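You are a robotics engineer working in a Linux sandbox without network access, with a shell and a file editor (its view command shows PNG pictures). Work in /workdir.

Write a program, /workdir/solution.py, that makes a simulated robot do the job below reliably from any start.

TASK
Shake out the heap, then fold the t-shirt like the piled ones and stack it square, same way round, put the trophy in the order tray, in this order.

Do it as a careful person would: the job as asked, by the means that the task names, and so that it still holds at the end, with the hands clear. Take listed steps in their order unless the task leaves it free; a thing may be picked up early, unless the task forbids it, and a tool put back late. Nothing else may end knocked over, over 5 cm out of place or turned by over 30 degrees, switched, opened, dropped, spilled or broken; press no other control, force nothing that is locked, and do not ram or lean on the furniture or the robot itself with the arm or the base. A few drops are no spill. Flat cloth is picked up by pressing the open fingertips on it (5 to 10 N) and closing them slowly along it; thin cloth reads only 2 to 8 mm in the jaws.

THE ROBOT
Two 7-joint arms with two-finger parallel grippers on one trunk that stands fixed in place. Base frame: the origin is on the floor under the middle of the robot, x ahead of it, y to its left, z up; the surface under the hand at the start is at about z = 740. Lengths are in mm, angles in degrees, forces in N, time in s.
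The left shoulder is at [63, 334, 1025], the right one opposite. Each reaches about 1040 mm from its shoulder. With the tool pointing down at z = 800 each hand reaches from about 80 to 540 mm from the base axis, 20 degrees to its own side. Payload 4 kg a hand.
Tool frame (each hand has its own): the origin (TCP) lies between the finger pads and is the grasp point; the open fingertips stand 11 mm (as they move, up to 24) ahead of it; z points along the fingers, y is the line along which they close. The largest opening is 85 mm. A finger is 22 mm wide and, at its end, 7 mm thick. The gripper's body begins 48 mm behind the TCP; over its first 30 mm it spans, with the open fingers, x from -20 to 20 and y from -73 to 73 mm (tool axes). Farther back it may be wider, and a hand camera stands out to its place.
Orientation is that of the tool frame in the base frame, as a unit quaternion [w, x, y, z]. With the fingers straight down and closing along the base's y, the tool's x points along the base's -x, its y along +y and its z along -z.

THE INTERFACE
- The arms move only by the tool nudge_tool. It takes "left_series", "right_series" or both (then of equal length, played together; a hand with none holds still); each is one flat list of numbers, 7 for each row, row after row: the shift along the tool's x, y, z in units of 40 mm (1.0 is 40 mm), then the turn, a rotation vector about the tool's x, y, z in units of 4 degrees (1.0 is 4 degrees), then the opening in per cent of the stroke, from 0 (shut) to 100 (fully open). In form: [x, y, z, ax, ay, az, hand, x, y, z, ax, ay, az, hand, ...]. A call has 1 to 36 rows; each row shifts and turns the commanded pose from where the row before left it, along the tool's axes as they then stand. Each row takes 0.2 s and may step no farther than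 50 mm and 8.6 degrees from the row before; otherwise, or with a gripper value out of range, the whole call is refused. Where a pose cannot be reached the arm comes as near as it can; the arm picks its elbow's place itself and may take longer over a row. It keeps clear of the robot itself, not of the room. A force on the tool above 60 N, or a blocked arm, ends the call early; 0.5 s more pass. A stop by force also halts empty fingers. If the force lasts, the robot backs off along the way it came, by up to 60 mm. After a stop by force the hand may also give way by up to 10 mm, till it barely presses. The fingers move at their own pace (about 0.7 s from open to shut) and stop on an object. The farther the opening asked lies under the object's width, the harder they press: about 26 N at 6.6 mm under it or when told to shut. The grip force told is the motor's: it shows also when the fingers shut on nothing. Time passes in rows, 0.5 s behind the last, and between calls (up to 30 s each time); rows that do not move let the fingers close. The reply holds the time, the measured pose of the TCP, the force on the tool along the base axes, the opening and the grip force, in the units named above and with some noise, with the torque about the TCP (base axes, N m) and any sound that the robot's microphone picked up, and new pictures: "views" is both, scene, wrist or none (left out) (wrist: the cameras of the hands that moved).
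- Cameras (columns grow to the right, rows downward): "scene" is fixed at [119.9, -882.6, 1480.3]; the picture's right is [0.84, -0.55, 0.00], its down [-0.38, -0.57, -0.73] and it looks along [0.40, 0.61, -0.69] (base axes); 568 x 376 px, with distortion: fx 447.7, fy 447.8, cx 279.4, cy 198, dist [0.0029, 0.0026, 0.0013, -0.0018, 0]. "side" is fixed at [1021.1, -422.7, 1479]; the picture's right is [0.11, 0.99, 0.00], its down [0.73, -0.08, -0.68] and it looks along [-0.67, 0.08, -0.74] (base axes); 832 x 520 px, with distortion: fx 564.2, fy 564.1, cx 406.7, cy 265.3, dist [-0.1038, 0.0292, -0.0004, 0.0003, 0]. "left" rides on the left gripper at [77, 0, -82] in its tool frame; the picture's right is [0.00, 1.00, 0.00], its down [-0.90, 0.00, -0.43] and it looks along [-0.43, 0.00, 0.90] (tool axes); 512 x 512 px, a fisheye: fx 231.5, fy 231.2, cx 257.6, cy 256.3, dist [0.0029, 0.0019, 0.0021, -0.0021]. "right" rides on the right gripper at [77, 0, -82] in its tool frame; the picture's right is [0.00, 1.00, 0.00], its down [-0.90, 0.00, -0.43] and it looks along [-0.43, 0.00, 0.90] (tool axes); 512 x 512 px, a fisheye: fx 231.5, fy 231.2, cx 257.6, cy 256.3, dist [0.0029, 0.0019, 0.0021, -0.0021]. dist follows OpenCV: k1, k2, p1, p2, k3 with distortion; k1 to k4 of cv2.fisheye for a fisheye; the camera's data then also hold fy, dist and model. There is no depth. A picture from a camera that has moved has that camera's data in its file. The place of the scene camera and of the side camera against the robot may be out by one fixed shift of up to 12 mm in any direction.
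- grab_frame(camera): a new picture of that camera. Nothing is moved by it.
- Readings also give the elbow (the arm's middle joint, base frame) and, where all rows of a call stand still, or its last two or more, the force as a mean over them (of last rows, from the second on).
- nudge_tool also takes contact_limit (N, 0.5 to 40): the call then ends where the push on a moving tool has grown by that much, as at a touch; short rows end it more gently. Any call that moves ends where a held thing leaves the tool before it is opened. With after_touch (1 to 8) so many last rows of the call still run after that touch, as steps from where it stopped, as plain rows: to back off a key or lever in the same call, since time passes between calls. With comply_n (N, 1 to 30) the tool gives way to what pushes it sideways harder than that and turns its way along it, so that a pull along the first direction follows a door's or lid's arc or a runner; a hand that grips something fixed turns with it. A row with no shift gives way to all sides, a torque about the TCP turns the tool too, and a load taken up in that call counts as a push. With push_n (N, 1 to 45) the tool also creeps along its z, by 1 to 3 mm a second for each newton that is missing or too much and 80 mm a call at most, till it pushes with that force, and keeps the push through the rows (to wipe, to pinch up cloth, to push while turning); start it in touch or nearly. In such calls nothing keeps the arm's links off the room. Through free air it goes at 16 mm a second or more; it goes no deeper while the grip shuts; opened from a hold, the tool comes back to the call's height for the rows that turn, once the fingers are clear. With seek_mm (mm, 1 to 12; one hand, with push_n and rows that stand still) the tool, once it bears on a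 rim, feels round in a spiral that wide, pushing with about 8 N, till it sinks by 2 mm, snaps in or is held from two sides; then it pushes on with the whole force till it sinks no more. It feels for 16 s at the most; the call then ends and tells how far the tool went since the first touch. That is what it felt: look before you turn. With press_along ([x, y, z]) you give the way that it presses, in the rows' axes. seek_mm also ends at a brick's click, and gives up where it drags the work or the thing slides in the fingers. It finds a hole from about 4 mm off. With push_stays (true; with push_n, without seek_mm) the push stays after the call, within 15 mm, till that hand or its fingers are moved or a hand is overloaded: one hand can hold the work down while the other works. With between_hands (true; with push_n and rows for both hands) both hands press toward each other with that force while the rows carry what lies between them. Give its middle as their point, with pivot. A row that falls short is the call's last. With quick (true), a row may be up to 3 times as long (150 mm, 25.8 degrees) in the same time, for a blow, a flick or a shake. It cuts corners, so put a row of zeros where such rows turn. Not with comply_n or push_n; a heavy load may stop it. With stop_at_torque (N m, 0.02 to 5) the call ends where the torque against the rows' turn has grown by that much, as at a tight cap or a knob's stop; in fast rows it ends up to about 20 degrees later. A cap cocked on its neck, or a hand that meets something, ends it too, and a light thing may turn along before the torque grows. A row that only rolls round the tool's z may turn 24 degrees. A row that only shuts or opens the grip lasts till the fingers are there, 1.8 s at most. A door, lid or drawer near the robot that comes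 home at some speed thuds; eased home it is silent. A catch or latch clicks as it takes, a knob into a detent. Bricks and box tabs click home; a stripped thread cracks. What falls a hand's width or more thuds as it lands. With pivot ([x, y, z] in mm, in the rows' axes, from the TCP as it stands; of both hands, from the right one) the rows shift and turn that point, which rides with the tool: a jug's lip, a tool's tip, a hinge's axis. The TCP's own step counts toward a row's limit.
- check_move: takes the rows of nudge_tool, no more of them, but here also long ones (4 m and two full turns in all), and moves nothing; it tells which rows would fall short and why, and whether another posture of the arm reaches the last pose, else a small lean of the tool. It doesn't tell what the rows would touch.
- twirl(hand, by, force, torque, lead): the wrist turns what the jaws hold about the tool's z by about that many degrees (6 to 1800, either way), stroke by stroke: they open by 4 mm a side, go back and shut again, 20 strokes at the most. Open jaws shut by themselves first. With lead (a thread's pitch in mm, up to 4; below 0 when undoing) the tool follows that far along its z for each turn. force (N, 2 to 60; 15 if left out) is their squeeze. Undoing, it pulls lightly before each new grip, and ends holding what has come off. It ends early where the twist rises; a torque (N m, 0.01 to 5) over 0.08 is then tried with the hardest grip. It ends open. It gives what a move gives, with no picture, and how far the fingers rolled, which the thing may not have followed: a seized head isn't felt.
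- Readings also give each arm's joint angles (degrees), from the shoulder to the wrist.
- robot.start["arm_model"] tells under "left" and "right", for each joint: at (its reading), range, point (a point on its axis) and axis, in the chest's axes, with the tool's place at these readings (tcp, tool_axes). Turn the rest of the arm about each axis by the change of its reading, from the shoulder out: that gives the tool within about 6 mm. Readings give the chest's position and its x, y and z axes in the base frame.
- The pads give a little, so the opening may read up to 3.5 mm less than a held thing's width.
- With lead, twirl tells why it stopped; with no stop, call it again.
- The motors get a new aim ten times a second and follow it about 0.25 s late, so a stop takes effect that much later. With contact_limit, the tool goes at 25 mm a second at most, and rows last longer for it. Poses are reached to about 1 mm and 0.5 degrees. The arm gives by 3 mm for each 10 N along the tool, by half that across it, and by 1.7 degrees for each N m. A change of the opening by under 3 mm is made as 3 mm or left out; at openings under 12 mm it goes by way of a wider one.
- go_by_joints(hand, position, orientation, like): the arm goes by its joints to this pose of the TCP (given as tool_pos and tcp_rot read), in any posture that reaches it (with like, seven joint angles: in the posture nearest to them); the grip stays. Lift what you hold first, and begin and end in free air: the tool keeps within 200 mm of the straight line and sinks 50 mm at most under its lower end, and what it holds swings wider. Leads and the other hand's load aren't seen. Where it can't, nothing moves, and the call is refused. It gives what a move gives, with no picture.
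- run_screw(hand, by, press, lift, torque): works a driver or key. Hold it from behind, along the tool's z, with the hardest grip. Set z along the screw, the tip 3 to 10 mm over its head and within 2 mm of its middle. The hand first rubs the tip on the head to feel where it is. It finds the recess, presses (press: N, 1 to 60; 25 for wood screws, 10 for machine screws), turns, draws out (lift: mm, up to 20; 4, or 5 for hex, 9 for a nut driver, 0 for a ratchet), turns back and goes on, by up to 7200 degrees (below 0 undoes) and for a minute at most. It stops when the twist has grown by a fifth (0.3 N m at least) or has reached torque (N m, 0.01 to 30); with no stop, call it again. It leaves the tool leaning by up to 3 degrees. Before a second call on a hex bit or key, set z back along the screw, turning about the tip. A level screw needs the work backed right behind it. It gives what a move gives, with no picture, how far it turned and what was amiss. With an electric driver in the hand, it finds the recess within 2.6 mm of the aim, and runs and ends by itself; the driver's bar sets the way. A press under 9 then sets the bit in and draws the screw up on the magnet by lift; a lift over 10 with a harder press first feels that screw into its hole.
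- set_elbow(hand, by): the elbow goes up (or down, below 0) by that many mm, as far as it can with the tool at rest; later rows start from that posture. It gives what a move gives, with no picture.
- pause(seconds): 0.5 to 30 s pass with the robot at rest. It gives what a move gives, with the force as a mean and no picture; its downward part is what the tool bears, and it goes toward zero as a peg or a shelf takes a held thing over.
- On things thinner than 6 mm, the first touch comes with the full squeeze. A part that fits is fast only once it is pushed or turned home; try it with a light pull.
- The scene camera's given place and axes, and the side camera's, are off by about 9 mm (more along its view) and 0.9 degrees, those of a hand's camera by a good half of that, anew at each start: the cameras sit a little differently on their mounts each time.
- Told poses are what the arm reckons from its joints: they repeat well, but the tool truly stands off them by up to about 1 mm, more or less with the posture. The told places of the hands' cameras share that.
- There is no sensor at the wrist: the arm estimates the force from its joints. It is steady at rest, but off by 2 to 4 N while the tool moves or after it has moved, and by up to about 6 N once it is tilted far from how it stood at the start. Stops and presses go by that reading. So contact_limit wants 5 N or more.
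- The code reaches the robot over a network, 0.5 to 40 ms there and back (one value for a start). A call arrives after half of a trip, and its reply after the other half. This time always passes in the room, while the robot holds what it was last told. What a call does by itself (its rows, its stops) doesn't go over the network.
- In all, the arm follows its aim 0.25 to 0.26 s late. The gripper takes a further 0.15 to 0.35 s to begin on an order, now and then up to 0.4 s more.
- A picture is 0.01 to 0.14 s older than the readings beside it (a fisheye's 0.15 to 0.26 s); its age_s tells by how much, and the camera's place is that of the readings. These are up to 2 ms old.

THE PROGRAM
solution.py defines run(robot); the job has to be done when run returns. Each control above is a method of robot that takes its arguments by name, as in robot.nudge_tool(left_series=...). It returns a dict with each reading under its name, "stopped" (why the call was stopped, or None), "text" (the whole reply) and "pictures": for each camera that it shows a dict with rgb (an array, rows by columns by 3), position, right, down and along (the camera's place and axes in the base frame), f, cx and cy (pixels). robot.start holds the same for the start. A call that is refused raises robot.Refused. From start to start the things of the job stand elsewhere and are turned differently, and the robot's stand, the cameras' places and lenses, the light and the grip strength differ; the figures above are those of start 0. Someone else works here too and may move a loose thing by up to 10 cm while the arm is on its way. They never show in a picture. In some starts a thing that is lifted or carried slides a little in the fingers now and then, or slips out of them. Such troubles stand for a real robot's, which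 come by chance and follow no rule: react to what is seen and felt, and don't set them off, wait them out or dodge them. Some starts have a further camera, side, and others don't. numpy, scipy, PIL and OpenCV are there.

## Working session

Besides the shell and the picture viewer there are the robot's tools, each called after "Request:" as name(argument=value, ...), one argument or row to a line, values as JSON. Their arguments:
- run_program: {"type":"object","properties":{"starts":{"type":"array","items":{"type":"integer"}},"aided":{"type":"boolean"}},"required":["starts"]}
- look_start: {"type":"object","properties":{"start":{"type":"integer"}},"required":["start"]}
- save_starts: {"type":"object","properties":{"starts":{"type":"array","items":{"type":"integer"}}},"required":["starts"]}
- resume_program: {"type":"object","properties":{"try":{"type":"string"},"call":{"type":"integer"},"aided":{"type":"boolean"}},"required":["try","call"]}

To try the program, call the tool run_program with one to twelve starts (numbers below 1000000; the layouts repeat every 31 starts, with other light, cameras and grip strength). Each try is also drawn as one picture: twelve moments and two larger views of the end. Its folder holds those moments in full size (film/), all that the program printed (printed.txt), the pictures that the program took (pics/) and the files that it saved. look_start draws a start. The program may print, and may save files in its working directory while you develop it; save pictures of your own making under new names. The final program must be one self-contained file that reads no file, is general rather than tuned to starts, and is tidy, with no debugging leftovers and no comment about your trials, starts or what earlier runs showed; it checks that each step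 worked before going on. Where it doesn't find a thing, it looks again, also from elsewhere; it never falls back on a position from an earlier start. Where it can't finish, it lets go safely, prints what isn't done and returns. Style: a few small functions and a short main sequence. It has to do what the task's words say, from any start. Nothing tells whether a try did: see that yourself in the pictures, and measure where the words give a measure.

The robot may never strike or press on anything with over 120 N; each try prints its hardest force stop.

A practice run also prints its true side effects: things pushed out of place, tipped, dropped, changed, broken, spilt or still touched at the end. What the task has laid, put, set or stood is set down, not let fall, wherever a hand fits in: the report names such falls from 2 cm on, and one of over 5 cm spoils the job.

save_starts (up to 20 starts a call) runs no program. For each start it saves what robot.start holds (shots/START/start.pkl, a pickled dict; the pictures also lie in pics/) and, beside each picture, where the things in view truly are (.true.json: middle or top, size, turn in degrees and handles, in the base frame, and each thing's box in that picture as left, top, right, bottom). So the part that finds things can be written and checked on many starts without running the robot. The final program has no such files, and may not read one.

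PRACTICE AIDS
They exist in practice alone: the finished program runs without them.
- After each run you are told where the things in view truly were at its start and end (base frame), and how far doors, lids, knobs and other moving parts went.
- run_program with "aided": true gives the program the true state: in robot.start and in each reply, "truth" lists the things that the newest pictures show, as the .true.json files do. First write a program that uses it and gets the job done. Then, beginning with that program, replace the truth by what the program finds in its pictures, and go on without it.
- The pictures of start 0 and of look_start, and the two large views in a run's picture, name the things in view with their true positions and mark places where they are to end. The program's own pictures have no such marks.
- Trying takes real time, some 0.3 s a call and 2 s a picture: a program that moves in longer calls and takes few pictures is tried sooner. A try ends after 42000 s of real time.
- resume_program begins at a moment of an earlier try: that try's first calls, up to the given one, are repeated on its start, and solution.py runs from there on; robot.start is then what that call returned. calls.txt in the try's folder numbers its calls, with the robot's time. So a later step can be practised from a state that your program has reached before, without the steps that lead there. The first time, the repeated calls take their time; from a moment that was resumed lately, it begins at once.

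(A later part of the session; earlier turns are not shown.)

View /workdir/tmp/a.jpg

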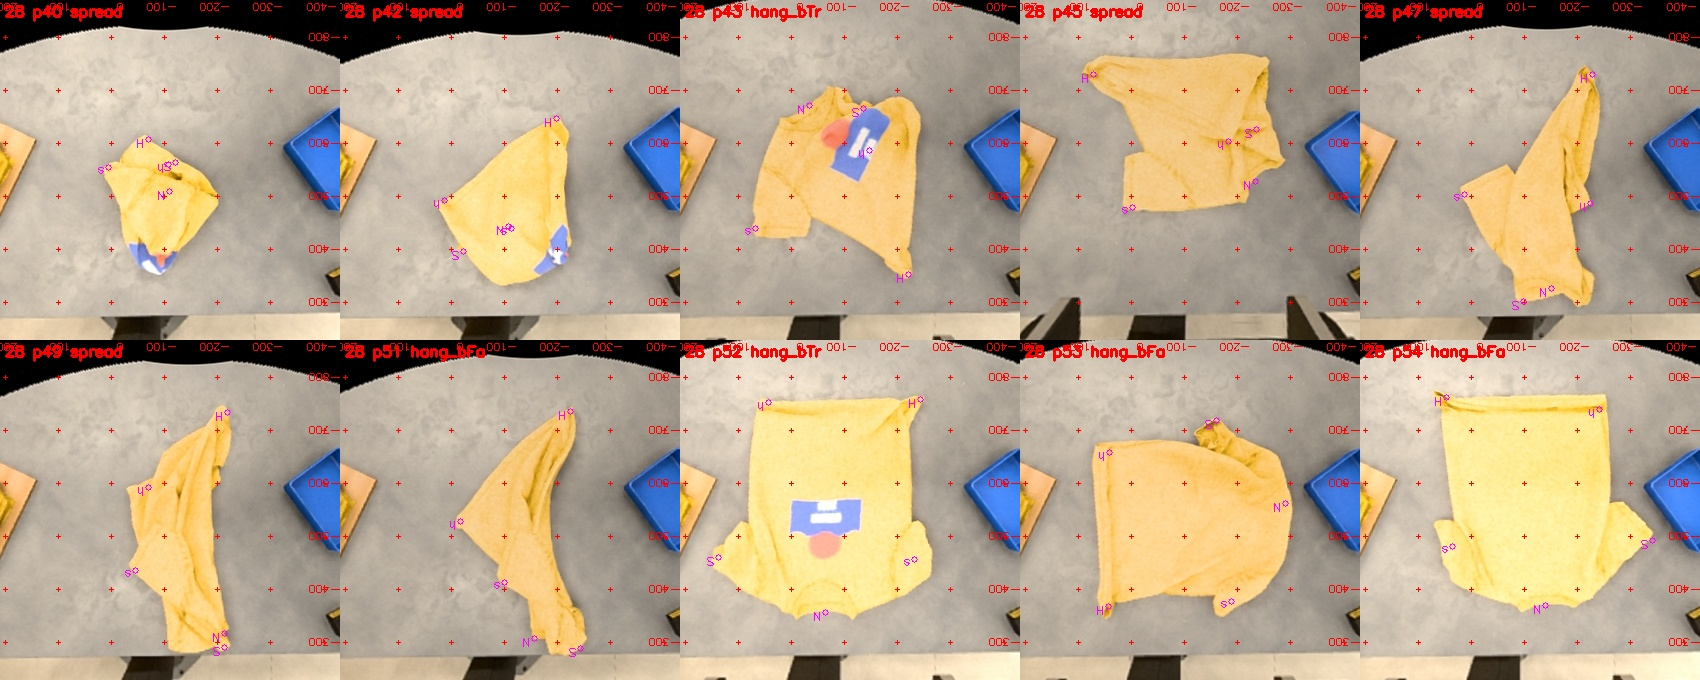

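```bash
cd /workdir && wc -l src/*.py && cat src/e_steps.py
```

```text
   75 src/a_head.py
  216 src/b_arms.py
  117 src/c_see.py
  137 src/d_shirt.py
  393 src/e_steps.py
  938 total


# ---------------------------------------------------------------- finding the things

def search(arms, hand, finder, height, places, z=330.0):
    """Find a thing from the first of the places that shows it, then look at it from straight above.

    With no hand named, the nearer one looks while the other keeps out of the way.
    """
    failure = Trouble('a thing did not keep its place')
    for place in places:
        try:
            for _ in range(4):
                nearer, other = HANDS if place[1] > 0 else HANDS[::-1]
                if not hand:
                    arms.jump(other, PARK[other])
                thing = finder(Map(arms.look(hand or nearer, np.asarray(place, float), z), height))
                if norm(thing.centre - place) < 45:
                    return thing
                place = thing.centre
        except Trouble as trouble:
            failure = trouble
    raise failure


def calibrate(arms, hand, finder, height, place):
    """Seen from three places and two opposite sides, a thing that lies still tells how the hand's camera sits."""
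    for _ in range(3):
        views = [Map(arms.look(hand, place + [ahead, 0], yaw=yaw), height) for ahead, yaw in ((75, 270), (0, 90), (-75, 270))]
        far, turned, place = (finder(view).centre for view in views)
        eye = views[2].camera['position']
        creep = (far - place) / (views[0].camera['position'][0] - eye[0])
        shift = np.append((turned - (far + place) / 2) / 2, (eye[2] - TABLE - height) * creep[0] / (1 - creep[0]))
        if abs(creep[0]) < 0.09 and abs(creep[1]) < 0.04 and norm(shift[:2]) < 22:
            arms.camera_shift[hand] += arms.pose(hand)[1].T @ shift
            return


class Table:
    """Where the things are, and the lane between them in which the shirt is folded."""

    def __init__(self, arms):
        self.arms, self.stacked = arms, False
        arms.jump('right', PARK['right'])
        calibrate(arms, 'left', find_pile, PILE_HEIGHT, self.see_pile().centre)
        self.see_pile(self.pile.centre)
        arms.jump('left', PARK['left'])
        calibrate(arms, 'right', find_tray, TRAY_HEIGHT - 2, self.see_tray().centre)
        self.see_tray(self.tray.centre)
        self.see_trophy()
        self.collar_x = max(330.0, find_edge(Map(arms.look('right', np.array([480.0, -100.0])), 0.0)) + 14)
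        self.choose_lane()

    def see_pile(self, *places):
        self.pile = search(self.arms, 'left', find_pile, PILE_HEIGHT, [*places, *LEFT_VIEWS])
        return self.pile

    def see_tray(self, *places):
        self.tray = search(self.arms, 'right', find_tray, TRAY_HEIGHT - 2, [*places, *RIGHT_VIEWS])
        return self.tray

    def see_trophy(self, *places):
        self.trophy = search(self.arms, 'right', find_trophy, TROPHY_HEIGHT - 2, [*places, *RIGHT_VIEWS])
        return self.trophy

    def things(self):
        """The pile's board, the pile, the tray and the trophy, each as a box with its height."""
        board = Box(self.pile.at(7, -3), self.pile.angle, FOLDED_LENGTH + 58, FOLDED_WIDTH + 36)
        return [(board, 8.0), (self.pile, PILE_HEIGHT + 10), (self.tray, TRAY_HEIGHT),
                (Box(self.trophy.centre, 0.0, 56.0, 56.0), TROPHY_HEIGHT)]

    def choose_lane(self):
        def rim(box, _):
            corners = box.corners()
            points = np.linspace(corners, np.roll(corners, 1, 0), 20).reshape(-1, 2)
            return points[:, 1], np.where(np.abs(points[:, 0] - self.collar_x - 135) < 70, 215.0, 168.0)

        left = np.subtract(*rim(*self.things()[0])).min()
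        right = max(np.add(*rim(*thing)).max() for thing in self.things()[2:])
        room = min(25.0, (left - right) / 2)
        self.lane = np.array([self.collar_x + 222, np.clip(-90.0, right + room, left - room)])
        self.left_end = min(left + 160, self.lane[1] + 150)

    def see_shirt(self, height=6.0):
        return search(self.arms, None, lambda view: find_shirt(view, self.things()), height,
                      [self.lane, (680, 330), (680, -100), (620, 500)], z=320.0)


# ---------------------------------------------------------------- shaking out

def shake(arms):
    jerks = [{hand: arms.goal[hand] + [0, 0, rise, 0, 0, 0, 0] for hand in HANDS} for rise in (45, 45, -22, -22, 0)]
    arms.carry(*jerks, pace=140.0)


def lay_across(arms, table, span, path):
    """Lay the hanging shirt down across the lane; the path gives y, from the lane's left edge, and z."""
    arms.carry(*(abreast(np.array([table.lane[0] - 35, table.left_end + y]), z, span, -90, vee=10) for y, z in path))


def fetch(arms, table, end):
    """The left hand pulls a corner of the heap round the far side of the pile, toward the right hand."""
    way = unit(bearing([table.pile.corners(18)[:, 0].max() + 60 - end[0], -260.0]))
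    arms.pinch({'left': aim(end, 6, 180, (0, 0))}, 40, hover=125.0)
    arms.carry({'left': aim(end + 30 * way, 70)}, {'left': aim(end + 220 * way, 70)}, {'left': aim(end + 270 * way, 12)})


def spread(arms, table, shirt, tips, depth):
    """Lift the shirt by two of its tips, stretch it between the hands, shake it and lay it down; tell where they lie."""
    left, right = (inside(shirt, tip, depth) for tip in tips)
    if (left - right) @ unit(70) < 0:
        left, right = right, left
    if norm(right - SHOULDER['right'][:2]) > 850:
        return fetch(arms, table, right)
    angle, span = bearing(left - right) - 90, norm(left - right)
    spots, middle = {'left': left, 'right': right}, table.lane - [70, 0]
    turns = {hand: easier_yaw(hand, spots[hand], level_yaw(hand, spots[hand], angle + 125), -90 - angle) - angle
             for hand in HANDS}
    arms.pinch({hand: aim(spots[hand], 6, angle + turns[hand], (0, 0)) for hand in HANDS}, 40, hover=125.0)
    arms.carry({hand: aim(z=120) for hand in HANDS},
               abreast((left + right + middle) / 3, 450, span, angle, turns, vee=10),
               *(abreast(middle, 450, span, a, turns, vee=10) for a in np.linspace(angle, -90, 4)))
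    arms.carry(abreast(middle, 450, max(span, 400), -90, vee=10), contact_limit=6.0)
    span = norm((arms.goal['left'] - arms.goal['right'])[:2]) - (30 if arms.reply['stopped'] else 5)
    arms.carry(abreast(middle, 400, span, -90, vee=10))
    shake(arms)
    lay_across(arms, table, span, ((130, 400), (105, 345), (-20, 235), (-105, 130), (-195, 45), (-270, 14)))
    return np.array([arms.goal[hand][:2] for hand in HANDS])


def hang_by_hem(arms, table, hem, face_up):
    """Lift the shirt by its hem, shake it, and lay it face down along the lane if the hands can turn so."""
    angle = wrap(hem.angle + 180 * face_up)
    along_lane = abs(angle) < 115
    angle, final = (angle, 0.0) if along_lane else (wrap(angle + 180), -90.0)
    span = hem.width - 40
    spots = abreast(hem.at(-12), 6, span, angle)
    turns = {hand: easier_yaw(hand, spots[hand], angle + 90, final - angle) - angle for hand in HANDS}
    arms.pinch(abreast(hem.at(-12), 6, span, angle, turns), 40)
    arms.carry(abreast(hem.at(-50), 130, span, 0.75 * angle + 0.25 * final, turns, vee=15),
               abreast(table.lane - [50, 0], 440, span, 0.3 * angle + 0.7 * final, turns, vee=10),
               abreast(table.lane - [50, 0], 460, span, final, turns))
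    shake(arms)
    if along_lane:
        arms.carry(*(abreast(np.array([table.collar_x + x, table.lane[1]]), z, span, 0.0)
                     for x, z in ((22, 430), (37, 380), (172, 200), (312, 70), (412, 12))))
    else:
        lay_across(arms, table, span, ((-280, 450), (-280, 300), (-210, 130), (-100, 45), (-20, 14)))
    return along_lane


def shake_out(arms, table):
    """Work the shirt until it lies flat and face down in the lane, its collar toward the robot."""
    hung, laid, failures = 0, None, 0
    for _ in range(MOST_SHAKES):
        try:
            shirt = table.see_shirt()
        except Trouble:
            persist(5, Missed, draw_off_pile, arms, table)
            shirt = table.see_shirt()
        hem, table.stacked = find_hem(shirt), False
        if hem and lies_flat(shirt, hem, table.lane):
            return body_width(shirt, hem)
        try:
            depth = 24 + arms.deeper(11)
            if not hem or failures > 1:
                hung, laid = 0, spread(arms, table, shirt, next_tips(shirt, laid), depth)
            elif hung >= (2 if shows_collar(shirt, hem) and hem.width > 298 else 1) and not shirt.face_up:
                sleeves = [corner(shirt.outline, hem.angle + way) for way in (100, -100)]
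                hung, laid = 0, spread(arms, table, shirt, sleeves, depth)
            else:
                hung, laid = hung + 1 if hang_by_hem(arms, table, hem, shirt.face_up) else 0, None
            failures = 0
        except Trouble:
            hung, laid, failures = 0, None, failures + 1
            put_down(arms, table)
        arms.withdraw()
    raise Trouble('the shirt did not come to lie flat')


def draw_off_pile(arms, table):
    """Take back a shirt that lies badly on the pile."""
    if not table.stacked:
        raise Trouble('the shirt was not found')
    spot = table.pile.at(-70 + arms.deeper(60))
    arms.pinch({'left': aim(spot, PILE_HEIGHT + 24, 180, (0, 0))}, 70, hover=60.0, push=8.0)
    arms.carry({'left': aim(z=450)})
    put_down(arms, table)
    arms.withdraw()
    table.see_pile(table.pile.centre)


def put_down(arms, table):
    """Lay a shirt that is still held along the lane, with one hand."""
    hand, other = HANDS if 'left' in arms.holding() else HANDS[::-1]
    if hand in arms.holding() and arms.goal[hand][2] > TABLE + 40:
        arms.grip([other], 50)
        arms.move({other: PARK[other]}, slack=80.0)
        arms.move(*({hand: aim(table.lane + [x, 0], z, lean=(0, 0))}
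                    for x, z in ((170, 450), (150, 380), (0, 180), (-170, 12))), slack=80.0)


# ---------------------------------------------------------------- folding

def fold_side(arms, table, side, width):
    """Fold the left (1) or right (-1) side in, one hand at the sleeve and one at the hem."""
    near, far = HANDS[::-1] if side > 0 else HANDS
    shirt = table.see_shirt()
    crease = find_crease(shirt, side, width)
    along, out = crease.local(cells(shirt)).T * [[1], [side]]
    inward, spots, arcs = -side * unit(crease.angle + 90), {}, {}
    for hand, place, depth, give in ((near, 108, 15, 24), (far, crease.length - 28, 11, 5)):
        edge = np.argmax(out - 0.6 * np.abs(along - place + arms.deeper(8)))
        reach = out[edge] - depth - arms.deeper(5)
        start, radius = crease.at(along[edge], side * reach), reach - give
        lean = (33, side * np.clip(0.09 * side * start[1] - 9, 12, 40)) if hand == near else (0, 0)
        spots[hand] = aim(start, 6, 180 + bearing(lean), lean)
        arcs[hand] = [aim(start + radius * (1 - np.cos(t)) * inward, 10 + 4 * t + 0.7 * radius * np.sin(t))
                      for t in np.linspace(0, np.pi, 7)[1:]]
    arms.pinch(spots, 33)
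    arms.carry(*({hand: arcs[hand][k] for hand in HANDS} for k in range(6)), pace=30.0)
    for _ in range(3):
        excess = {near: beyond(arms.picture(near), crease, side, 20, 200),
                  far: beyond(arms.picture(far), crease, side, crease.length - 90, crease.length)}
        arms.carry({hand: aim(arms.goal[hand][:2] + 2 * excess[hand] * inward) for hand in HANDS}, pace=15.0)
        if max(excess.values()) < 6:
            break
    arms.move({hand: aim(z=17) for hand in HANDS})
    arms.withdraw(30)
    if out.max() < SLEEVE_REACH:
        stroke_in(arms, far, crease)


def stroke_in(arms, hand, crease):
    """Stroke inward over the folded side, so that the tip of a doubled sleeve does not stand out."""
    def over(out, z):
        return aim(crease.at(125, SIDE[hand] * out), z, 180, (0, SIDE[hand] * 20), 0)

    arms.park()
    arms.jump(hand, over(30, 180))
    arms.grip([hand], 0)
    arms.move({hand: over(30, 16)})
    arms.move({hand: over(-10, 16)}, {hand: over(-65, 22)}, {hand: over(-85, 70)}, pace=14.0)
    arms.withdraw()


def see_folded(table, lengths, height):
    """The folded shirt's box and its far end, if its length lies between those two and it is square."""
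    shirt = table.see_shirt(height)
    box = along_middle(shirt)
    if not (lengths[0] < box.length < lengths[1] and abs(box.width - FOLDED_WIDTH) < 24
            and shirt.area > 0.75 * box.length * box.width):
        raise Trouble('the fold is not square')
    return box, far_end(shirt, box)


def fold_across(arms, table):
    """Lay the hem on the collar."""
    strip, hem = see_folded(table, (395, 475), 16.0)
    crease = FOLDED_LENGTH + 8 - strip.length / 2
    start, span = hem.at(-17 - arms.deeper(5)), max(hem.width - 38 - arms.deeper(10), 96)
    radius = strip.local(start)[0] - crease

    def over(place, z, vee=12):
        return abreast(place, z, span, strip.angle, CAMERAS_OUT, vee=vee)

    arms.pinch({hand: levelled(hand, spot) for hand, spot in over(start, 12, 18).items()}, 46, push=8.0, thick=1.8)
    arms.carry(*(over(strip.at(crease + radius * np.cos(t)), 8 + 150 * np.sin(t) + 25 * t / np.pi)
                 for t in np.radians([20, 45, 70, 95, 120, 145, 165, 178])), pace=35.0)
    arms.withdraw(30)


def stack(arms, table):
    """Lift the folded shirt by its fold and lay it from the pile's far edge on, so that it turns face up.

    If its shoulders come to lie to one side, lift it again and lay it turned against that.
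    """
    bed = table.see_pile(table.pile.centre)
    fold = see_folded(table, (FOLDED_LENGTH - 40, FOLDED_LENGTH + 25), 18.0)[1]
    span, edge, top = max(fold.width - 46 - arms.deeper(8), 105), FOLDED_LENGTH / 2, PILE_HEIGHT

    def over(box, along, z, **rest):
        return abreast(box.at(along), z, span, box.angle, CAMERAS_OUT, vee=12, **rest)

    def lay_on(box):
        arms.carry(over(box, edge + 45, top + 250), pace=35.0)
        arms.carry(*(over(box, edge - back, top + z)
                     for back, z in ((-42, 176), (10, 174), (53, 143), (106, 92), (155, 51), (193, 26))), pace=25.0)

    arms.pinch(over(fold, -3 - arms.deeper(4), 22, tilt=-15), 58, push=9.0, scoop=-14 * unit(fold.angle), thick=3.8)
    arms.carry(over(fold, -60, 110), over(fold, -130, top + 250), pace=35.0)
    table.stacked = True
    lay_on(bed)
    aside = np.mean([SIDE[hand] * shoulder(arms.picture(hand), bed, SIDE[hand]) for hand in HANDS])
    if abs(aside) > 10:
        arms.carry(over(bed, -40, top + 110), over(bed, 40, top + 210), pace=30.0)
        bed = bed._replace(centre=bed.at(0, -0.45 * aside), angle=bed.angle - np.degrees(aside / 220))
        lay_on(bed)
    arms.move(over(bed, 11 - edge, top + 26, grip=60), over(bed, -14 - edge, top + 34), pace=5.0)
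    arms.withdraw(60)


def check_stack(arms, table):
    """The new top shirt has to show its print where the old one did, and no cloth may stand out from the pile."""
    arms.park()
    camera, pile = arms.look('left', table.pile.centre), table.pile
    top, view = find_pile(Map(camera, PILE_HEIGHT + 30)), Map(camera, PILE_HEIGHT + 4)
    outline = pile.local(first(view.nearest_first(blobs(view.coloured, 20000)), 'pile').outline)
    overhang = np.abs(outline).max(0) - np.array([pile.length, pile.width]) / 2
    chest = pile.local(top.at(40)) - [53, 0]
    if abs(wrap(top.angle - pile.angle)) > 8 or (np.abs(chest) > 23).any() or (overhang > (26, 22)).any():
        raise Trouble('the shirt does not lie square on the pile')


def fold_and_stack(arms, table):
    width = shake_out(arms, table)
    for step, *details in ((fold_side, -1, width), (fold_side, 1, width), (fold_across,), (stack,)):
        persist(4, Missed, step, arms, table, *details)
    check_stack(arms, table)


# ---------------------------------------------------------------- the trophy

def take_trophy(arms, table):
    """Grip the trophy by its cup, after a last look from just above it."""
    arms.move({'right': aim(table.trophy.centre, TROPHY_HEIGHT + 20, 180, (0, 0), 100)})
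    if norm(find_trophy(Map(arms.picture('right'), TROPHY_HEIGHT - 2)).centre - table.trophy.centre) > 13:
        raise Missed('the trophy was moved')
    arms.move({'right': aim(z=TROPHY_HEIGHT - 35)}, contact_limit=8.0)
    arms.grip(['right'], 43.0)
    arms.carry({'right': aim(z=TROPHY_HEIGHT + 11)})


def near_tray(arms, table):
    """Bring the trophy just short of the tray, and tell where the tray's middle is now."""
    for _ in range(4):
        arms.carry({'right': aim(table.tray.centre - [80, 0])})
        expected, table.tray = table.tray, find_tray(Map(arms.picture('right'), TRAY_HEIGHT - 2))
        if norm(table.tray.centre - expected.centre) < 15:
            return table.tray.centre
    raise Trouble('the tray did not keep its place')


def set_down(arms, place):
    if arms.holding():
        arms.move({'right': aim(place)})
        arms.move({'right': aim(z=TROPHY_HEIGHT - 45)}, contact_limit=6.0)
    arms.withdraw(100)


def place_trophy(arms, table):
    arms.park()
    likely = [table.trophy.centre]
    for _ in range(6):
        trophy, tray = table.see_trophy(*likely), table.see_tray(table.tray.centre)
        if (np.abs(tray.local(trophy.centre)) < np.array([tray.length, tray.width]) / 2 - 25).all():
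            return
        try:
            take_trophy(arms, table)
            set_down(arms, near_tray(arms, table))
        except Trouble as trouble:
            print('Trying again:', trouble)
            set_down(arms, trophy.centre)
        likely = [table.tray.centre, trophy.centre]
    raise Trouble('the trophy is not in the tray')


# ---------------------------------------------------------------- the job

def persist(tries, kind, step, arms, table, *details):
    """Do a step; after trouble of that kind, lay down what is held and do it anew."""
    for left in reversed(range(tries)):
        try:
            return step(arms, table, *details)
        except kind as trouble:
            put_down(arms, table)
            arms.withdraw()
            if not left:
                raise
            print('Trying again:', trouble)


def run(robot):
    arms, to_do = Arms(robot), ['fold and stack the t-shirt', 'put the trophy in the order tray']
    try:
        table = Table(arms)
        persist(MOST_ROUNDS, Trouble, fold_and_stack, arms, table)
        to_do.pop(0)
        place_trophy(arms, table)
    except Trouble as trouble:
        with suppress(Trouble):
            arms.withdraw(100)
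        print(f'Not done: {"; ".join(to_do)} ({trouble})')
```

```bash
cd /workdir && cat src/a_head.py src/b_arms.py
```

```text
"""Shake out the t-shirt, fold it, stack it on the pile, then put the trophy in the order tray.

Lengths are in mm and angles in degrees, in the base frame; heights count from the table.
"""
from collections import namedtuple
from contextlib import suppress

import cv2
import numpy as np
from scipy.spatial.transform import Rotation

TABLE = 740.0
PILE_HEIGHT, TROPHY_HEIGHT, TRAY_HEIGHT = 48.0, 90.0, 30.0
FOLDED_LENGTH, FOLDED_WIDTH, DISC_TO_MIDDLE = 229.0, 189.0, 30.0
CREASE_TAPER, SLEEVE_REACH = 1.6, 126.0
MOST_SHAKES, MOST_ROUNDS = 10, 4

HANDS = ('left', 'right')
SIDE = {'left': 1.0, 'right': -1.0}
SHOULDER = {hand: np.array([60.0, 333.0 * SIDE[hand], 1025.0]) for hand in HANDS}
UPPER_ARM, FOREARM, WRIST_TO_TIP, TCP_TO_TIP, CAMERA_OUT = 421.0, 314.0, 333.0, 23.0, 77.0

PARK = {hand: np.array([400.0, 470.0 * SIDE[hand], TABLE + 330, 180.0, 0.0, 0.0, 100.0]) for hand in HANDS}
CAMERAS_OUT = {'left': 270.0, 'right': 90.0}
RIGHT_VIEWS = [(520, -470), (600, -620), (560, -280)]
LEFT_VIEWS = [(450, 230), (560, 60), (560, 400)]

MAP_FROM, MAP_TO, CELL = np.array([180.0, -780.0]), np.array([1000.0, 760.0]), 2.0


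class Trouble(Exception):
    """A step did not work."""


class Missed(Trouble):
    """A grasp came up empty before anything was moved."""


# ---------------------------------------------------------------- plane geometry

def unit(angle):
    return np.array([np.cos(np.radians(angle)), np.sin(np.radians(angle))])


def bearing(vector):
    return np.degrees(np.arctan2(vector[1], vector[0]))


def wrap(angle, period=360.0):
    return (angle + period / 2) % period - period / 2


def norm(vectors):
    return np.linalg.norm(vectors, axis=-1)


class Box(namedtuple('Box', 'centre angle length width')):
    """A rectangle on the table; its length runs along the bearing 'angle'."""

    @classmethod
    def around(cls, points, angle):
        axes = np.array([unit(angle), unit(angle + 90)])
        low, high = (points @ axes.T).min(0), (points @ axes.T).max(0)
        return cls((low + high) / 2 @ axes, angle, *(high - low))

    def at(self, along, across=0.0):
        return self.centre + along * unit(self.angle) + across * unit(self.angle + 90)

    def local(self, points):
        return (points - self.centre) @ np.array([unit(self.angle), unit(self.angle + 90)]).T

    def corners(self, margin=0.0):
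        return np.array([self.at(i * (self.length / 2 + margin), j * (self.width / 2 + margin))
                         for i, j in ((1, 1), (1, -1), (-1, -1), (-1, 1))])


# ---------------------------------------------------------------- moving

def aim(xy=None, z=None, yaw=None, lean=None, grip=None):
    """A goal for a hand's fingertips: [x, y, z, yaw, lean x, lean y, opening]; what is left out stays."""
    keep = np.nan
    return np.array([*((keep, keep) if xy is None else xy), keep if z is None else TABLE + z,
                     keep if yaw is None else yaw, *((keep, keep) if lean is None else lean),
                     keep if grip is None else grip], float)


def abreast(centre, z, span, angle, turns=None, vee=0.0, tilt=0.0, grip=None):
    """Goals for both hands, side by side as seen along the bearing 'angle', the wrists leant apart by 'vee'."""
    return {hand: aim(centre + SIDE[hand] * unit(angle + 90) * span / 2, z, turns and angle + turns[hand],
                      (tilt, -SIDE[hand] * vee), grip) for hand in HANDS}


def frame(yaw, lean):
    """Tool axes: turned by yaw about the vertical, then with the fingertips leant along 'lean'."""
    tilt = Rotation.from_rotvec([lean[1], -lean[0], 0.0], degrees=True)
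    return (tilt * Rotation.from_euler('z', yaw, degrees=True)).as_matrix() @ np.diag([-1.0, 1.0, -1.0])


def outward(hand, place):
    return bearing(place[:2] - SHOULDER[hand][:2])


def reach_lean(hand, tip, lean):
    """The lean nearest to the wanted one with which the arm is neither overstretched nor cramped."""
    for _ in range(90):
        along = frame(0.0, lean)[:, 2]
        arm = tip - WRIST_TO_TIP * along - SHOULDER[hand]
        far = norm(arm)
        up = np.array([0.0, 0.0, 1.0]) - arm * arm[2] / far ** 2
        bend = np.arccos(np.clip((FOREARM ** 2 + far ** 2 - UPPER_ARM ** 2) / (2 * FOREARM * far), -1, 1))
        forearm = np.cos(bend) * arm / far - np.sin(bend) * up / norm(up)
        if 285 < far < 712 and forearm @ along > np.cos(np.radians(108)):
            break
        lean = lean + unit(outward(hand, tip)) * (1 if far > 285 else -1)
    return lean


def tool_pose(hand, goal):
    yaw = np.clip(goal[3], outward(hand, goal) + 15, outward(hand, goal) + 340)
    axes = frame(yaw, reach_lean(hand, goal[:3], goal[4:6]))
    return goal[:3] - TCP_TO_TIP * axes[:, 2], axes


def easier_yaw(hand, spot, yaw, turn=0.0):
    """Of the two yaws that close the fingers along one line, the one that leaves the wrist room to turn."""
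    middle = outward(hand, spot) + 178
    return middle + wrap(yaw - middle + np.clip(turn / 2, -65, 65), 180.0) - np.clip(turn / 2, -65, 65)


def level_yaw(hand, spot, yaw):
    """That yaw, unless the hand has to lean to reach the spot: then one with which both fingertips touch together."""
    return outward(hand, spot) if norm(reach_lean(hand, np.append(spot, TABLE), np.zeros(2))) > 8 else yaw


def levelled(hand, goal):
    """A leaning goal, turned so that both fingertips touch together."""
    lean = reach_lean(hand, goal[:3], goal[4:6])
    return np.array([*goal[:3], bearing(lean) % 360, *lean, goal[6]])


class Arms:
    """Moves the fingertips of both hands through goals and takes pictures with the hands' cameras."""

    def __init__(self, robot):
        self.robot, self.reply, self.misses = robot, robot.start, 0
        self.goal = {hand: self.measured(hand, 100.0) for hand in HANDS}
        self.camera_shift = {hand: np.zeros(3) for hand in HANDS}

    def pose(self, hand):
        return (np.array(self.reply[hand + '_tool_pos'], float),
                Rotation.from_quat(np.roll(self.reply[hand + '_tcp_rot'], -1)).as_matrix())

    def measured(self, hand, grip):
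        tcp, axes = self.pose(hand)
        lean = np.degrees(np.arccos(np.clip(-axes[2, 2], -1, 1))) * unit(bearing(axes[:, 2]))
        yaw = -bearing((frame(0.0, lean).T @ axes)[:, 0])
        tip = tcp + TCP_TO_TIP * axes[:, 2]
        return np.array([*tip, outward(hand, tip) + (yaw - outward(hand, tip)) % 360, *lean, grip])

    def width(self, hand):
        return self.reply[hand + '_gripper_width']

    def holding(self):
        return [hand for hand in HANDS if self.goal[hand][6] < 45 and self.width(hand) > 0.85 * self.goal[hand][6] + 0.6]

    @staticmethod
    def leg(hand, pose, start, end, count):
        """Rows along a straight line of goals, and the pose that they end in."""
        rows, (tcp, axes), (meant_tcp, meant_axes) = [], pose, tool_pose(hand, start)
        slip, twist = tcp - meant_tcp, Rotation.from_matrix(meant_axes.T @ axes).as_rotvec()
        for rest in np.linspace(1, 0, count + 1)[1:]:
            goal = end + rest * (start - end)
            next_tcp, next_axes = tool_pose(hand, goal)
            next_tcp, next_axes = next_tcp + rest * slip, next_axes @ Rotation.from_rotvec(rest * twist).as_matrix()
            turn = Rotation.from_matrix(axes.T @ next_axes).as_rotvec(degrees=True)
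            rows.append([*(axes.T @ (next_tcp - tcp) / 40), *(turn / 4), np.clip(goal[6], 0, 100)])
            tcp, axes = next_tcp, next_axes
        return rows, (tcp, axes)

    def order(self, control, **arguments):
        try:
            self.reply = control(**arguments)
        except self.robot.Refused as refusal:
            raise Trouble(f'a move was refused: {refusal}') from refusal

    def play(self, rows, **options):
        for start in range(0, len(next(iter(rows.values()))), 36):
            series = {hand + '_series': np.ravel(rows[hand][start:start + 36]).tolist() for hand in rows}
            self.order(self.robot.nudge_tool, **series, **options)
            if self.reply['stopped']:
                break

    def move(self, *ways, pace=45.0, slack=14.0, **options):
        """Go through the ways (each gives goals by hand) at 'pace' mm a row; a touch may end the move."""
        hands = [hand for hand in HANDS if any(hand in way for way in ways)]
        poses, rows, scale = {h: self.pose(h) for h in hands}, {h: [] for h in hands}, 3.0 if pace > 50 else 1.0
        for way in ways:
            ends = {h: np.where(np.isnan(way.get(h, aim())), self.goal[h], way.get(h, aim())) for h in hands}
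            least = max(1, *(int(np.ceil(norm((ends[h] - self.goal[h])[:3]) / pace - 1e-6)) for h in hands))
            for count in range(least, least + 60):
                legs = {h: self.leg(h, poses[h], self.goal[h], ends[h], count) for h in hands}
                steps = np.vstack([legs[h][0] for h in hands])
                if norm(steps[:, :3]).max() < 1.24 * scale and norm(steps[:, 3:6]).max() < 2.1 * scale:
                    break
            for hand in hands:
                rows[hand] += legs[hand][0]
                poses[hand], self.goal[hand] = legs[hand][1], ends[hand]
        self.play(rows, quick=pace > 50, **options)
        short = np.inf if self.reply['stopped'] else max(norm(self.pose(h)[0] - poses[h][0]) for h in hands)
        if short > 14:
            self.goal.update({h: self.measured(h, self.goal[h][6]) for h in hands})
            if short > slack and 'contact_limit' not in options:
                raise Trouble(self.reply['stopped'] or 'an arm fell short')

    def grip(self, hands, opening):
        self.play({hand: [[0.0] * 6 + [opening]] for hand in hands})
        for hand in hands:
            self.goal[hand][6] = opening

    def jump(self, hand, goal):
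        """Go by the joints to a goal in free air, into a posture with the elbow up and a little out."""
        goal = np.append(goal[:6], self.goal[hand][6])
        if np.allclose(goal, self.goal[hand]):
            return
        tcp, axes = tool_pose(hand, goal)
        away, side = outward(hand, goal), SIDE[hand]
        self.order(self.robot.go_by_joints, hand=hand, position=tcp.tolist(),
                   orientation=np.roll(Rotation.from_matrix(axes).as_quat(), 1).tolist(),
                   like=[-side * away - 12, 50.0, -25.0, 70.0, 25.0, 70.0, -side * wrap(goal[3] - away - 180)])
        self.goal[hand] = goal

    def park(self):
        for hand in sorted(HANDS, key=lambda hand: -SIDE[hand] * self.goal[hand][1]):
            self.jump(hand, PARK[hand])

    def picture(self, hand):
        self.reply = self.robot.pause(seconds=0.5)
        camera = dict(self.robot.grab_frame(camera=hand)['pictures'][hand])
        camera['position'] = camera['position'] + self.pose(hand)[1] @ self.camera_shift[hand]
        return camera

    def look(self, hand, place, z=330.0, yaw=180.0):
        """A picture from straight above a place."""
        self.jump(hand, aim(place + CAMERA_OUT * unit(yaw), z, yaw, (0, 0)))
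        return self.picture(hand)

    def pinch(self, spots, opening, hover=35.0, push=7.0, scoop=(0.0, 0.0), thick=0.0):
        """Come in from each hand's own side, press the open tips on the cloth and shut them, sliding by 'scoop'.

        A catch that is not that thick lacks layers, and counts as a miss in the first two tries.
        """
        self.park()
        for hand, spot in spots.items():
            own_side = SIDE[hand] * spot[1] + 100
            for y in (max(own_side, -120.0), own_side):
                self.jump(hand, np.array([spot[0], SIDE[hand] * y, TABLE + 180, *spot[3:]]))
        self.move(*({hand: np.array([*spot[:2], spot[2] + rise + 11 * np.sin(np.radians(norm(spot[4:6]))), *spot[3:6],
                                     opening]) for hand, spot in spots.items()} for rise in (hover, 20, 10, 0)))
        rows = {hand: [[0.0] * 6 + [opening]] * 3 for hand in spots}
        for hand in spots if any(scoop) else ():
            step = self.pose(hand)[1].T @ [*scoop, 0.0] / 5 / 40
            rows[hand] += [[*step, 0.0, 0.0, 0.0, grip] for grip in np.linspace(0.8 * opening, 0, 5)]
        self.play({hand: rows[hand] + [[0.0] * 7] * 2 for hand in spots}, push_n=push)
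        for hand in spots:
            self.goal[hand][:3], self.goal[hand][6] = self.measured(hand, 0.0)[:3], 0.0
        thin = self.misses < 2 and min(map(self.width, spots)) < thick
        self.misses = 0 if set(spots) <= set(self.holding()) and not thin else self.misses + 1
        if self.misses:
            raise Missed('a pinch caught too little cloth')

    def deeper(self, step):
        """How much farther into the cloth to pinch after the misses so far."""
        return step * (self.misses % 3)

    def carry(self, *ways, **options):
        """Move with something in each of the hands named, and make sure that it is still there."""
        if set(ways[0]) <= set(self.holding()):
            self.move(*ways, **options)
        if not set(ways[0]) <= set(self.holding()):
            raise Trouble('a hand was empty')

    def withdraw(self, opening=40.0):
        """Open the hands that are down at the work, lift them off and take both to their own sides."""
        hands = [hand for hand in HANDS if self.goal[hand][2] < TABLE + 170 or self.goal[hand][6] == 0]
        if hands:
            at = {hand: self.goal[hand][:3] - [0, 0, TABLE] for hand in hands}
            apart = {h: 35 * (len(hands) - 1) * unit(bearing(2 * at[h] - sum(at.values()))) for h in hands}
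            self.grip(hands, opening)
            self.move({h: aim(z=at[h][2] + 12) for h in hands}, {h: aim(z=at[h][2] + 75) for h in hands},
                      {h: aim(at[h][:2] + apart[h] + [0, 75 * SIDE[h]], max(180, at[h][2] + 75), grip=100) for h in hands},
                      slack=80.0)
```

```bash
cd /workdir && cat src/c_see.py src/d_shirt.py; cat mk.sh dev.sh; cat tmp/sub.py; cat tmp/all.sh; ls; ls runs 2>/dev/null | tail -30
```

```text
# ---------------------------------------------------------------- seeing

def project(camera, points):
    """Pixels of a fisheye camera for points in space (far outside the picture where it sees none)."""
    x, y, z = ((points - camera['position']) @ camera[axis] for axis in ('right', 'down', 'along'))
    off_axis = np.hypot(x, y) + 1e-9
    angle = np.arctan2(off_axis, z)
    bent = angle * np.polyval([*camera['dist'][3::-1], 1.0], angle ** 2)
    scale = np.where(angle < 1.08, bent, 9.0) / off_axis
    return camera['cx'] + camera['f'] * x * scale, camera['cy'] + camera['fy'] * y * scale


Blob = namedtuple('Blob', 'mask outline centre area')


def blobs(mask, least):
    """The patches of a map that cover at least that area, holes filled, the largest first."""
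    mask = cv2.morphologyEx(mask.astype(np.uint8), cv2.MORPH_OPEN, np.ones((3, 3), np.uint8))
    found = []
    for contour in cv2.findContours(mask, cv2.RETR_EXTERNAL, cv2.CHAIN_APPROX_NONE)[0]:
        if cv2.contourArea(contour) * CELL ** 2 >= least:
            filled = cv2.drawContours(np.zeros_like(mask), [contour], -1, 1, -1) > 0
            found.append(Blob(filled, MAP_FROM + CELL * contour[:, 0, ::-1],
                              MAP_FROM + CELL * np.argwhere(filled).mean(0), filled.sum() * CELL ** 2))
    return sorted(found, key=lambda blob: -blob.area)


def cells(blob):
    return MAP_FROM + CELL * np.argwhere(blob.mask)


def closed(mask):
    return cv2.morphologyEx(mask.astype(np.uint8), cv2.MORPH_CLOSE, np.ones((5, 5), np.uint8)) > 0


def first(candidates, name):
    for candidate in candidates:
        return candidate
    raise Trouble(f'the {name} was not found')


class Map:
    """A picture laid flat on a level plane and sorted by colour, with the table's grey as white."""

    def __init__(self, camera, height):
        self.camera, self.height = camera, height
        self.xy = np.stack(np.meshgrid(*(np.arange(a, b, CELL) for a, b in zip(MAP_FROM, MAP_TO)), indexing='ij'), -1)
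        columns, rows = project(camera, np.dstack([self.xy, np.full(self.xy.shape[:2], TABLE + height)]))
        rgb = cv2.remap(cv2.GaussianBlur(camera['rgb'].astype(np.float32), (0, 0), 0.8),
                        columns.astype(np.float32), rows.astype(np.float32), cv2.INTER_LINEAR) + 1.0
        self.grey = rgb.mean(-1)
        self.rim = cv2.dilate(np.pad(self.grey[1:-1, 1:-1] <= 1.0, 1, constant_values=True).astype(np.uint8),
                              np.ones((7, 7), np.uint8)) > 0
        near = norm(self.xy - camera['position'][:2]) < 350
        rgb /= np.median(rgb[near & (rgb.min(-1) > np.maximum(50, 0.75 * rgb.max(-1)))], axis=0)
        red, yellow = np.moveaxis(-np.diff(rgb) / rgb.max(-1, keepdims=True), -1, 0) * (rgb.max(-1) > 0.33)
        warmth = red + yellow
        hue = red / np.maximum(warmth, 0.05)
        self.warm = warmth > 0.55 * np.median(np.append(warmth[near & (warmth > 0.22)], 0.4)).clip(0.25, 0.55)
        self.red = self.warm & (hue > 0.62)
        self.gold = (warmth > 0.6) & (hue > 0.25)
        self.blue = warmth < -0.2
        self.coloured = closed(self.warm | self.blue)

    def nearest_first(self, patches):
        return sorted(patches, key=lambda patch: norm(patch.centre - self.camera['position'][:2]))

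    def hidden_by(self, box, height, margin):
        """The cells that a box of that height covers in this picture."""
        eye, corners = self.camera['position'], box.corners(margin)
        stretch = (eye[2] - TABLE - self.height) / (eye[2] - TABLE - height)
        cells = (np.vstack([corners, eye[:2] + (corners - eye[:2]) * stretch]) - MAP_FROM) / CELL
        hull = cv2.convexHull(cells[:, ::-1].round().astype(np.int32))
        return cv2.fillConvexPoly(np.zeros(self.grey.shape, np.uint8), hull, 1) > 0


def roundness(blob):
    return blob.area / (np.pi * norm(blob.outline - blob.centre).max() ** 2)


def square_up(outline, angle):
    """The box round an outline, turned from the rough angle to follow its straight edges."""
    step = np.roll(outline, -15, 0) - np.roll(outline, 15, 0)
    for spread in (20.0, 8.0, 5.0):
        off = wrap(bearing(step.T) - angle, 90.0)
        angle += off[np.abs(off) < spread].mean() if (np.abs(off) < spread).any() else 0.0
    return Box.around(outline, angle)


def find_edge(view):
    """The x of the table's near edge: the last step in brightness that runs right across the picture."""
    strip = np.log(view.grey[:, np.abs(view.xy[0, :, 1] - view.camera['position'][1]) < 300])
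    steps, x = np.abs(np.median(strip[8:] - strip[:-8], axis=1)), view.xy[4:-4, 0, 0]
    return x[(steps > 0.055) & (x < 420)].max(initial=MAP_FROM[0]) - 4 * CELL


def find_pile(view):
    """The top shirt of the pile, known by its print (a red disc over a blue band), as a box that points to its collar."""
    bands = blobs(view.blue, 2000)
    discs = view.nearest_first(disc for disc in blobs(view.red, 1300) if disc.area < 4500 and roundness(disc) > 0.55)
    disc, band = first(((d, b) for d in discs for b in bands if 30 < norm(d.centre - b.centre) < 85), 'pile')
    angle = bearing(disc.centre - band.centre)
    angle += wrap(bearing(np.linalg.eigh(np.cov(cells(band).T))[1][:, 0]) - angle, 180.0)
    return Box(disc.centre + DISC_TO_MIDDLE * unit(angle), angle, FOLDED_LENGTH, FOLDED_WIDTH)


def find_tray(view):
    tray = first((b for b in blobs(view.blue, 12000) if b.area < 35000), 'tray')
    return Box.around(tray.outline, cv2.minAreaRect(tray.outline.astype(np.float32))[2])


def find_trophy(view):
    """The gold cup: a small patch of its own."""
    patches = [patch for patch in blobs(closed(view.warm), 500) if patch.area < 6000 and not view.rim[patch.mask].any()]
    cups = [cup for cup in blobs(view.gold, 500) if any(patch.mask[cup.mask].any() for patch in patches)]
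    return first(view.nearest_first(cups), 'trophy')


Shirt = namedtuple('Shirt', Blob._fields + ('face_up',))


def find_shirt(view, others):
    """The loose shirt: the nearest patch of its colour, wholly in view, that no other thing (box, height) covers."""
    cloth = view.coloured & ~np.any([view.hidden_by(box, height, 5) for box, height in others], 0)
    patches = [b for b in blobs(cloth, 16000)
               if b.area < 175000 and view.warm[b.mask].mean() > 0.6 and not view.rim[b.mask].any()]
    shirt = first(view.nearest_first(patches), 'shirt')
    return Shirt(*shirt, view.blue[shirt.mask].sum() * CELL ** 2 > 500)


def corner(outline, angle):
    return outline[np.argmax(outline @ unit(angle))]


def between(left, right):
    """An edge with these corners, as a box without length that points outward."""
    return Box((left + right) / 2, bearing(left - right) - 90, 0.0, norm(left - right))


def hem_by_shape(shirt):
    """The hem of a shirt that lies roughly in the shape of a T; or None."""
    points = cells(shirt)

    def overlap(angle):
        along, across = Box(shirt.centre, angle, 0.0, 0.0).local(points).T
        shoulders = -228 + 0.42 * np.maximum(np.abs(across) - 50, 0)
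        within = (along > shoulders) & (along < 200) & (np.abs(across) < np.where(along < -40, 225, 160))
        return within.mean() / (1 + 146000 / shirt.area - within.mean())

    angle = max(range(-180, 180, 4), key=overlap)
    hem = between(corner(shirt.outline, angle + 40), corner(shirt.outline, angle - 40))
    return hem if overlap(angle) > 0.78 and hem.width > 240 else None


def find_hem(shirt):
    """A straight end with two square corners, else the end that the shirt's shape points to; or None."""
    points, best = cells(shirt), (0.88, None)
    for angle in range(-180, 180, 2):
        depth = points @ unit(angle)
        band = points[depth > depth.max() - 70]
        width = np.ptp(band @ unit(angle + 90))
        filled = len(band) * CELL ** 2 / (70 * width)
        if 300 < width < 360 and filled > best[0]:
            best = filled, angle
    if best[1] is None:
        return hem_by_shape(shirt)
    points = points[points @ unit(best[1]) > (points @ unit(best[1])).max() - 70]
    return between(corner(points, best[1] + 45), corner(points, best[1] - 45))


def shows_collar(shirt, hem):
    """Is the shirt at its full length, or nearly so and with the narrow neck at its far end?"""
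    along, across = hem.local(cells(shirt)).T
    return along.min() < -415 or along.min() < -402 and np.ptp(across[along < along.min() + 14]) < 170


def body_width(shirt, hem):
    along = hem.local(cells(shirt))[:, 0]
    return ((along > -220) & (along < -40)).sum() * CELL ** 2 / 180


def lies_flat(shirt, hem, lane):
    """Is the shirt spread out in the lane at its full length, face down and with both sleeves out?"""
    along, across = hem.local(cells(shirt)).T
    body = (along > -370) & (np.abs(across) < hem.width / 2 - 10)
    return (abs(hem.angle) < 10 and norm(hem.at(-220) - lane) < 60 and not shirt.face_up and shows_collar(shirt, hem)
            and body.sum() * CELL ** 2 > 0.97 * 370 * (hem.width - 20) and body_width(shirt, hem) > 308
            and min(across.max(), -across.min()) > hem.width / 2 + 15)


def next_tips(shirt, laid):
    """The two corners farthest apart; if the shirt was just laid down by these, a third one and one of them."""
    hull = cv2.convexHull(shirt.outline.astype(np.float32))[:, 0].astype(float)
    apart = norm(hull[:, None] - hull)
    tips = hull[list(np.unravel_index(apart.argmax(), apart.shape))]
    if laid is None or norm(tips[:, None] - laid).min(1).max() > 65:
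        return tips
    third = hull[np.abs((hull - tips[0]) @ unit(bearing(tips[1] - tips[0]) + 90)).argmax()]
    nearer, farther = tips[norm(tips - third).argsort()]
    return [third, nearer if norm(nearer - third) > 260 else farther]


def inside(shirt, tip, depth):
    """A spot that far into the cloth from a corner of it."""
    points = cells(shirt)
    return tip + depth * unit(bearing(points[norm(points - tip) < 45].mean(0) - tip))


def find_crease(shirt, side, width):
    """The line, from the collar's end on, along which a side folds in; it nears the middle toward the hem."""
    unfolded = shirt.outline[side * (shirt.outline[:, 1] - shirt.centre[1]) > 0]
    body = Box.around(shirt.outline, square_up(unfolded, 0.0).angle)
    along, out = body.local(cells(shirt)).T * [[1], [side]]
    middle = side * (np.percentile(out[along > body.length / 2 - 220], 99) + 2 - width / 2)
    tips = body.local(np.array([corner(shirt.outline, body.angle + way) for way in (168, 192)]))[:, 1]
    shear = np.clip(tips.mean() - middle, -22, 22) if 85 < np.ptp(tips) < 125 else 0.0
    return Box(body.at(-body.length / 2, middle + shear + side * (FOLDED_WIDTH / 2 - 2)),
               body.angle - np.degrees(shear / body.length) - side * CREASE_TAPER, body.length, 0.0)


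def beyond(camera, crease, side, start, end):
    """How far the cloth still lies outside a stretch of the crease."""
    view = Map(camera, 10.0)
    along, out = crease.local(view.xy[view.warm]).T * [[1], [side]]
    rim = out[(along > start) & (along < end) & (out > -30) & (out < 45)]
    return np.clip(np.percentile(rim, 95), -5, 25) if len(rim) else 0.0


def shoulder(camera, pile, side):
    """How far to that side of the pile's middle the shoulder of a shirt laid on it reaches, seen past the board."""
    view, eye = Map(camera, PILE_HEIGHT + 18), camera['position']
    past_board = np.interp(view.height, (8, eye[2] - TABLE), (pile.length / 2 + 60, pile.local(eye[:2])[0]))
    along, out = pile.local(view.xy[view.warm]).T * [[1], [side]]
    rim = out[(along > past_board) & (along < 130) & (out > 40) & (out < 160)]
    return np.percentile(rim, 99) if len(rim) > 50 else np.nan


def along_middle(shirt):
    """The box round a folded shirt, turned to follow the line midway between its sides."""
    points = cells(shirt)
    box = Box.around(points, 0.0)
    for _ in range(2):
        trunk = box.local(points)[np.abs(box.local(points)[:, 0]) < box.length / 2 - 35]
        box = Box.around(points, box.angle + np.degrees(np.polyfit(*trunk.T, 1)[0]))
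    return box


def far_end(shirt, box):
    """The far edge of a folded shirt, as far out as both its corners reach, as a box without length."""
    along, across = box.local(cells(shirt)).T
    low, high = np.percentile(across[along > box.length / 2 - 40], (0, 100))
    reach = min(along[np.abs(across - place) < 9].max() for place in (low + 21, high - 21))
    return Box(box.at(reach, (low + high) / 2), box.angle, 0.0, high - low)
#!/bin/bash
cat "$@" > /workdir/solution.py; python3 -m py_compile /workdir/solution.py; python3 /workdir/tmp/names.py; date
#!/bin/bash
cd /workdir; ./mk.sh src/a_head.py src/b_arms.py src/c_see.py src/d_shirt.py src/e_steps.py dev/log.py "$@"
def sub(f,*pairs):
    f='/workdir/'+f; s=open(f).read()
    for a,b in zip(pairs[::2],pairs[1::2]):
        assert a in s,(f,a); s=s.replace(a,b,1)
    open(f,'w').write(s)
#!/bin/bash
cd /workdir; tmp/brief.sh $1 130 | sed 's/fold_side \(-\?1\) \([0-9]*\)\.[0-9]*/fs\1 \2/g; s/shift {[^;]*;/;/; s/!! find_shirt[^;]*;//g; s/put_down;PRINT Trying again[^;]*;//g' ; python3 tmp/cs.py $1 | sed 's/own.*top/top/'; python3 tmp/w.py $1; python3 tmp/nk2.py $1; for d in runs/$1*; do echo -n "${d: -3}" $(grep shoulder $d/log.txt | tr -d a-z) '| '; done; python3 tmp/g.py $1 4 400 pile
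__pycache__
dev
dev.sh
mk.sh
pics
runs
shots
solution.py
src
src_018
src_024
src_028
src_033
src_037
src_038
start0
tmp
037_start97
037_start98
037_start99
038_start103
038_start104
038_start106
038_start107
038_start108
038_start109
038_start110
038_start111
038_start112
038_start113
038_start115
038_start116
039_start113
040_start88
041_start109
042_start118
042_start119
042_start120
042_start121
042_start122
042_start123
042_start126
042_start127
042_start128
042_start129
042_start130
042_start145
```

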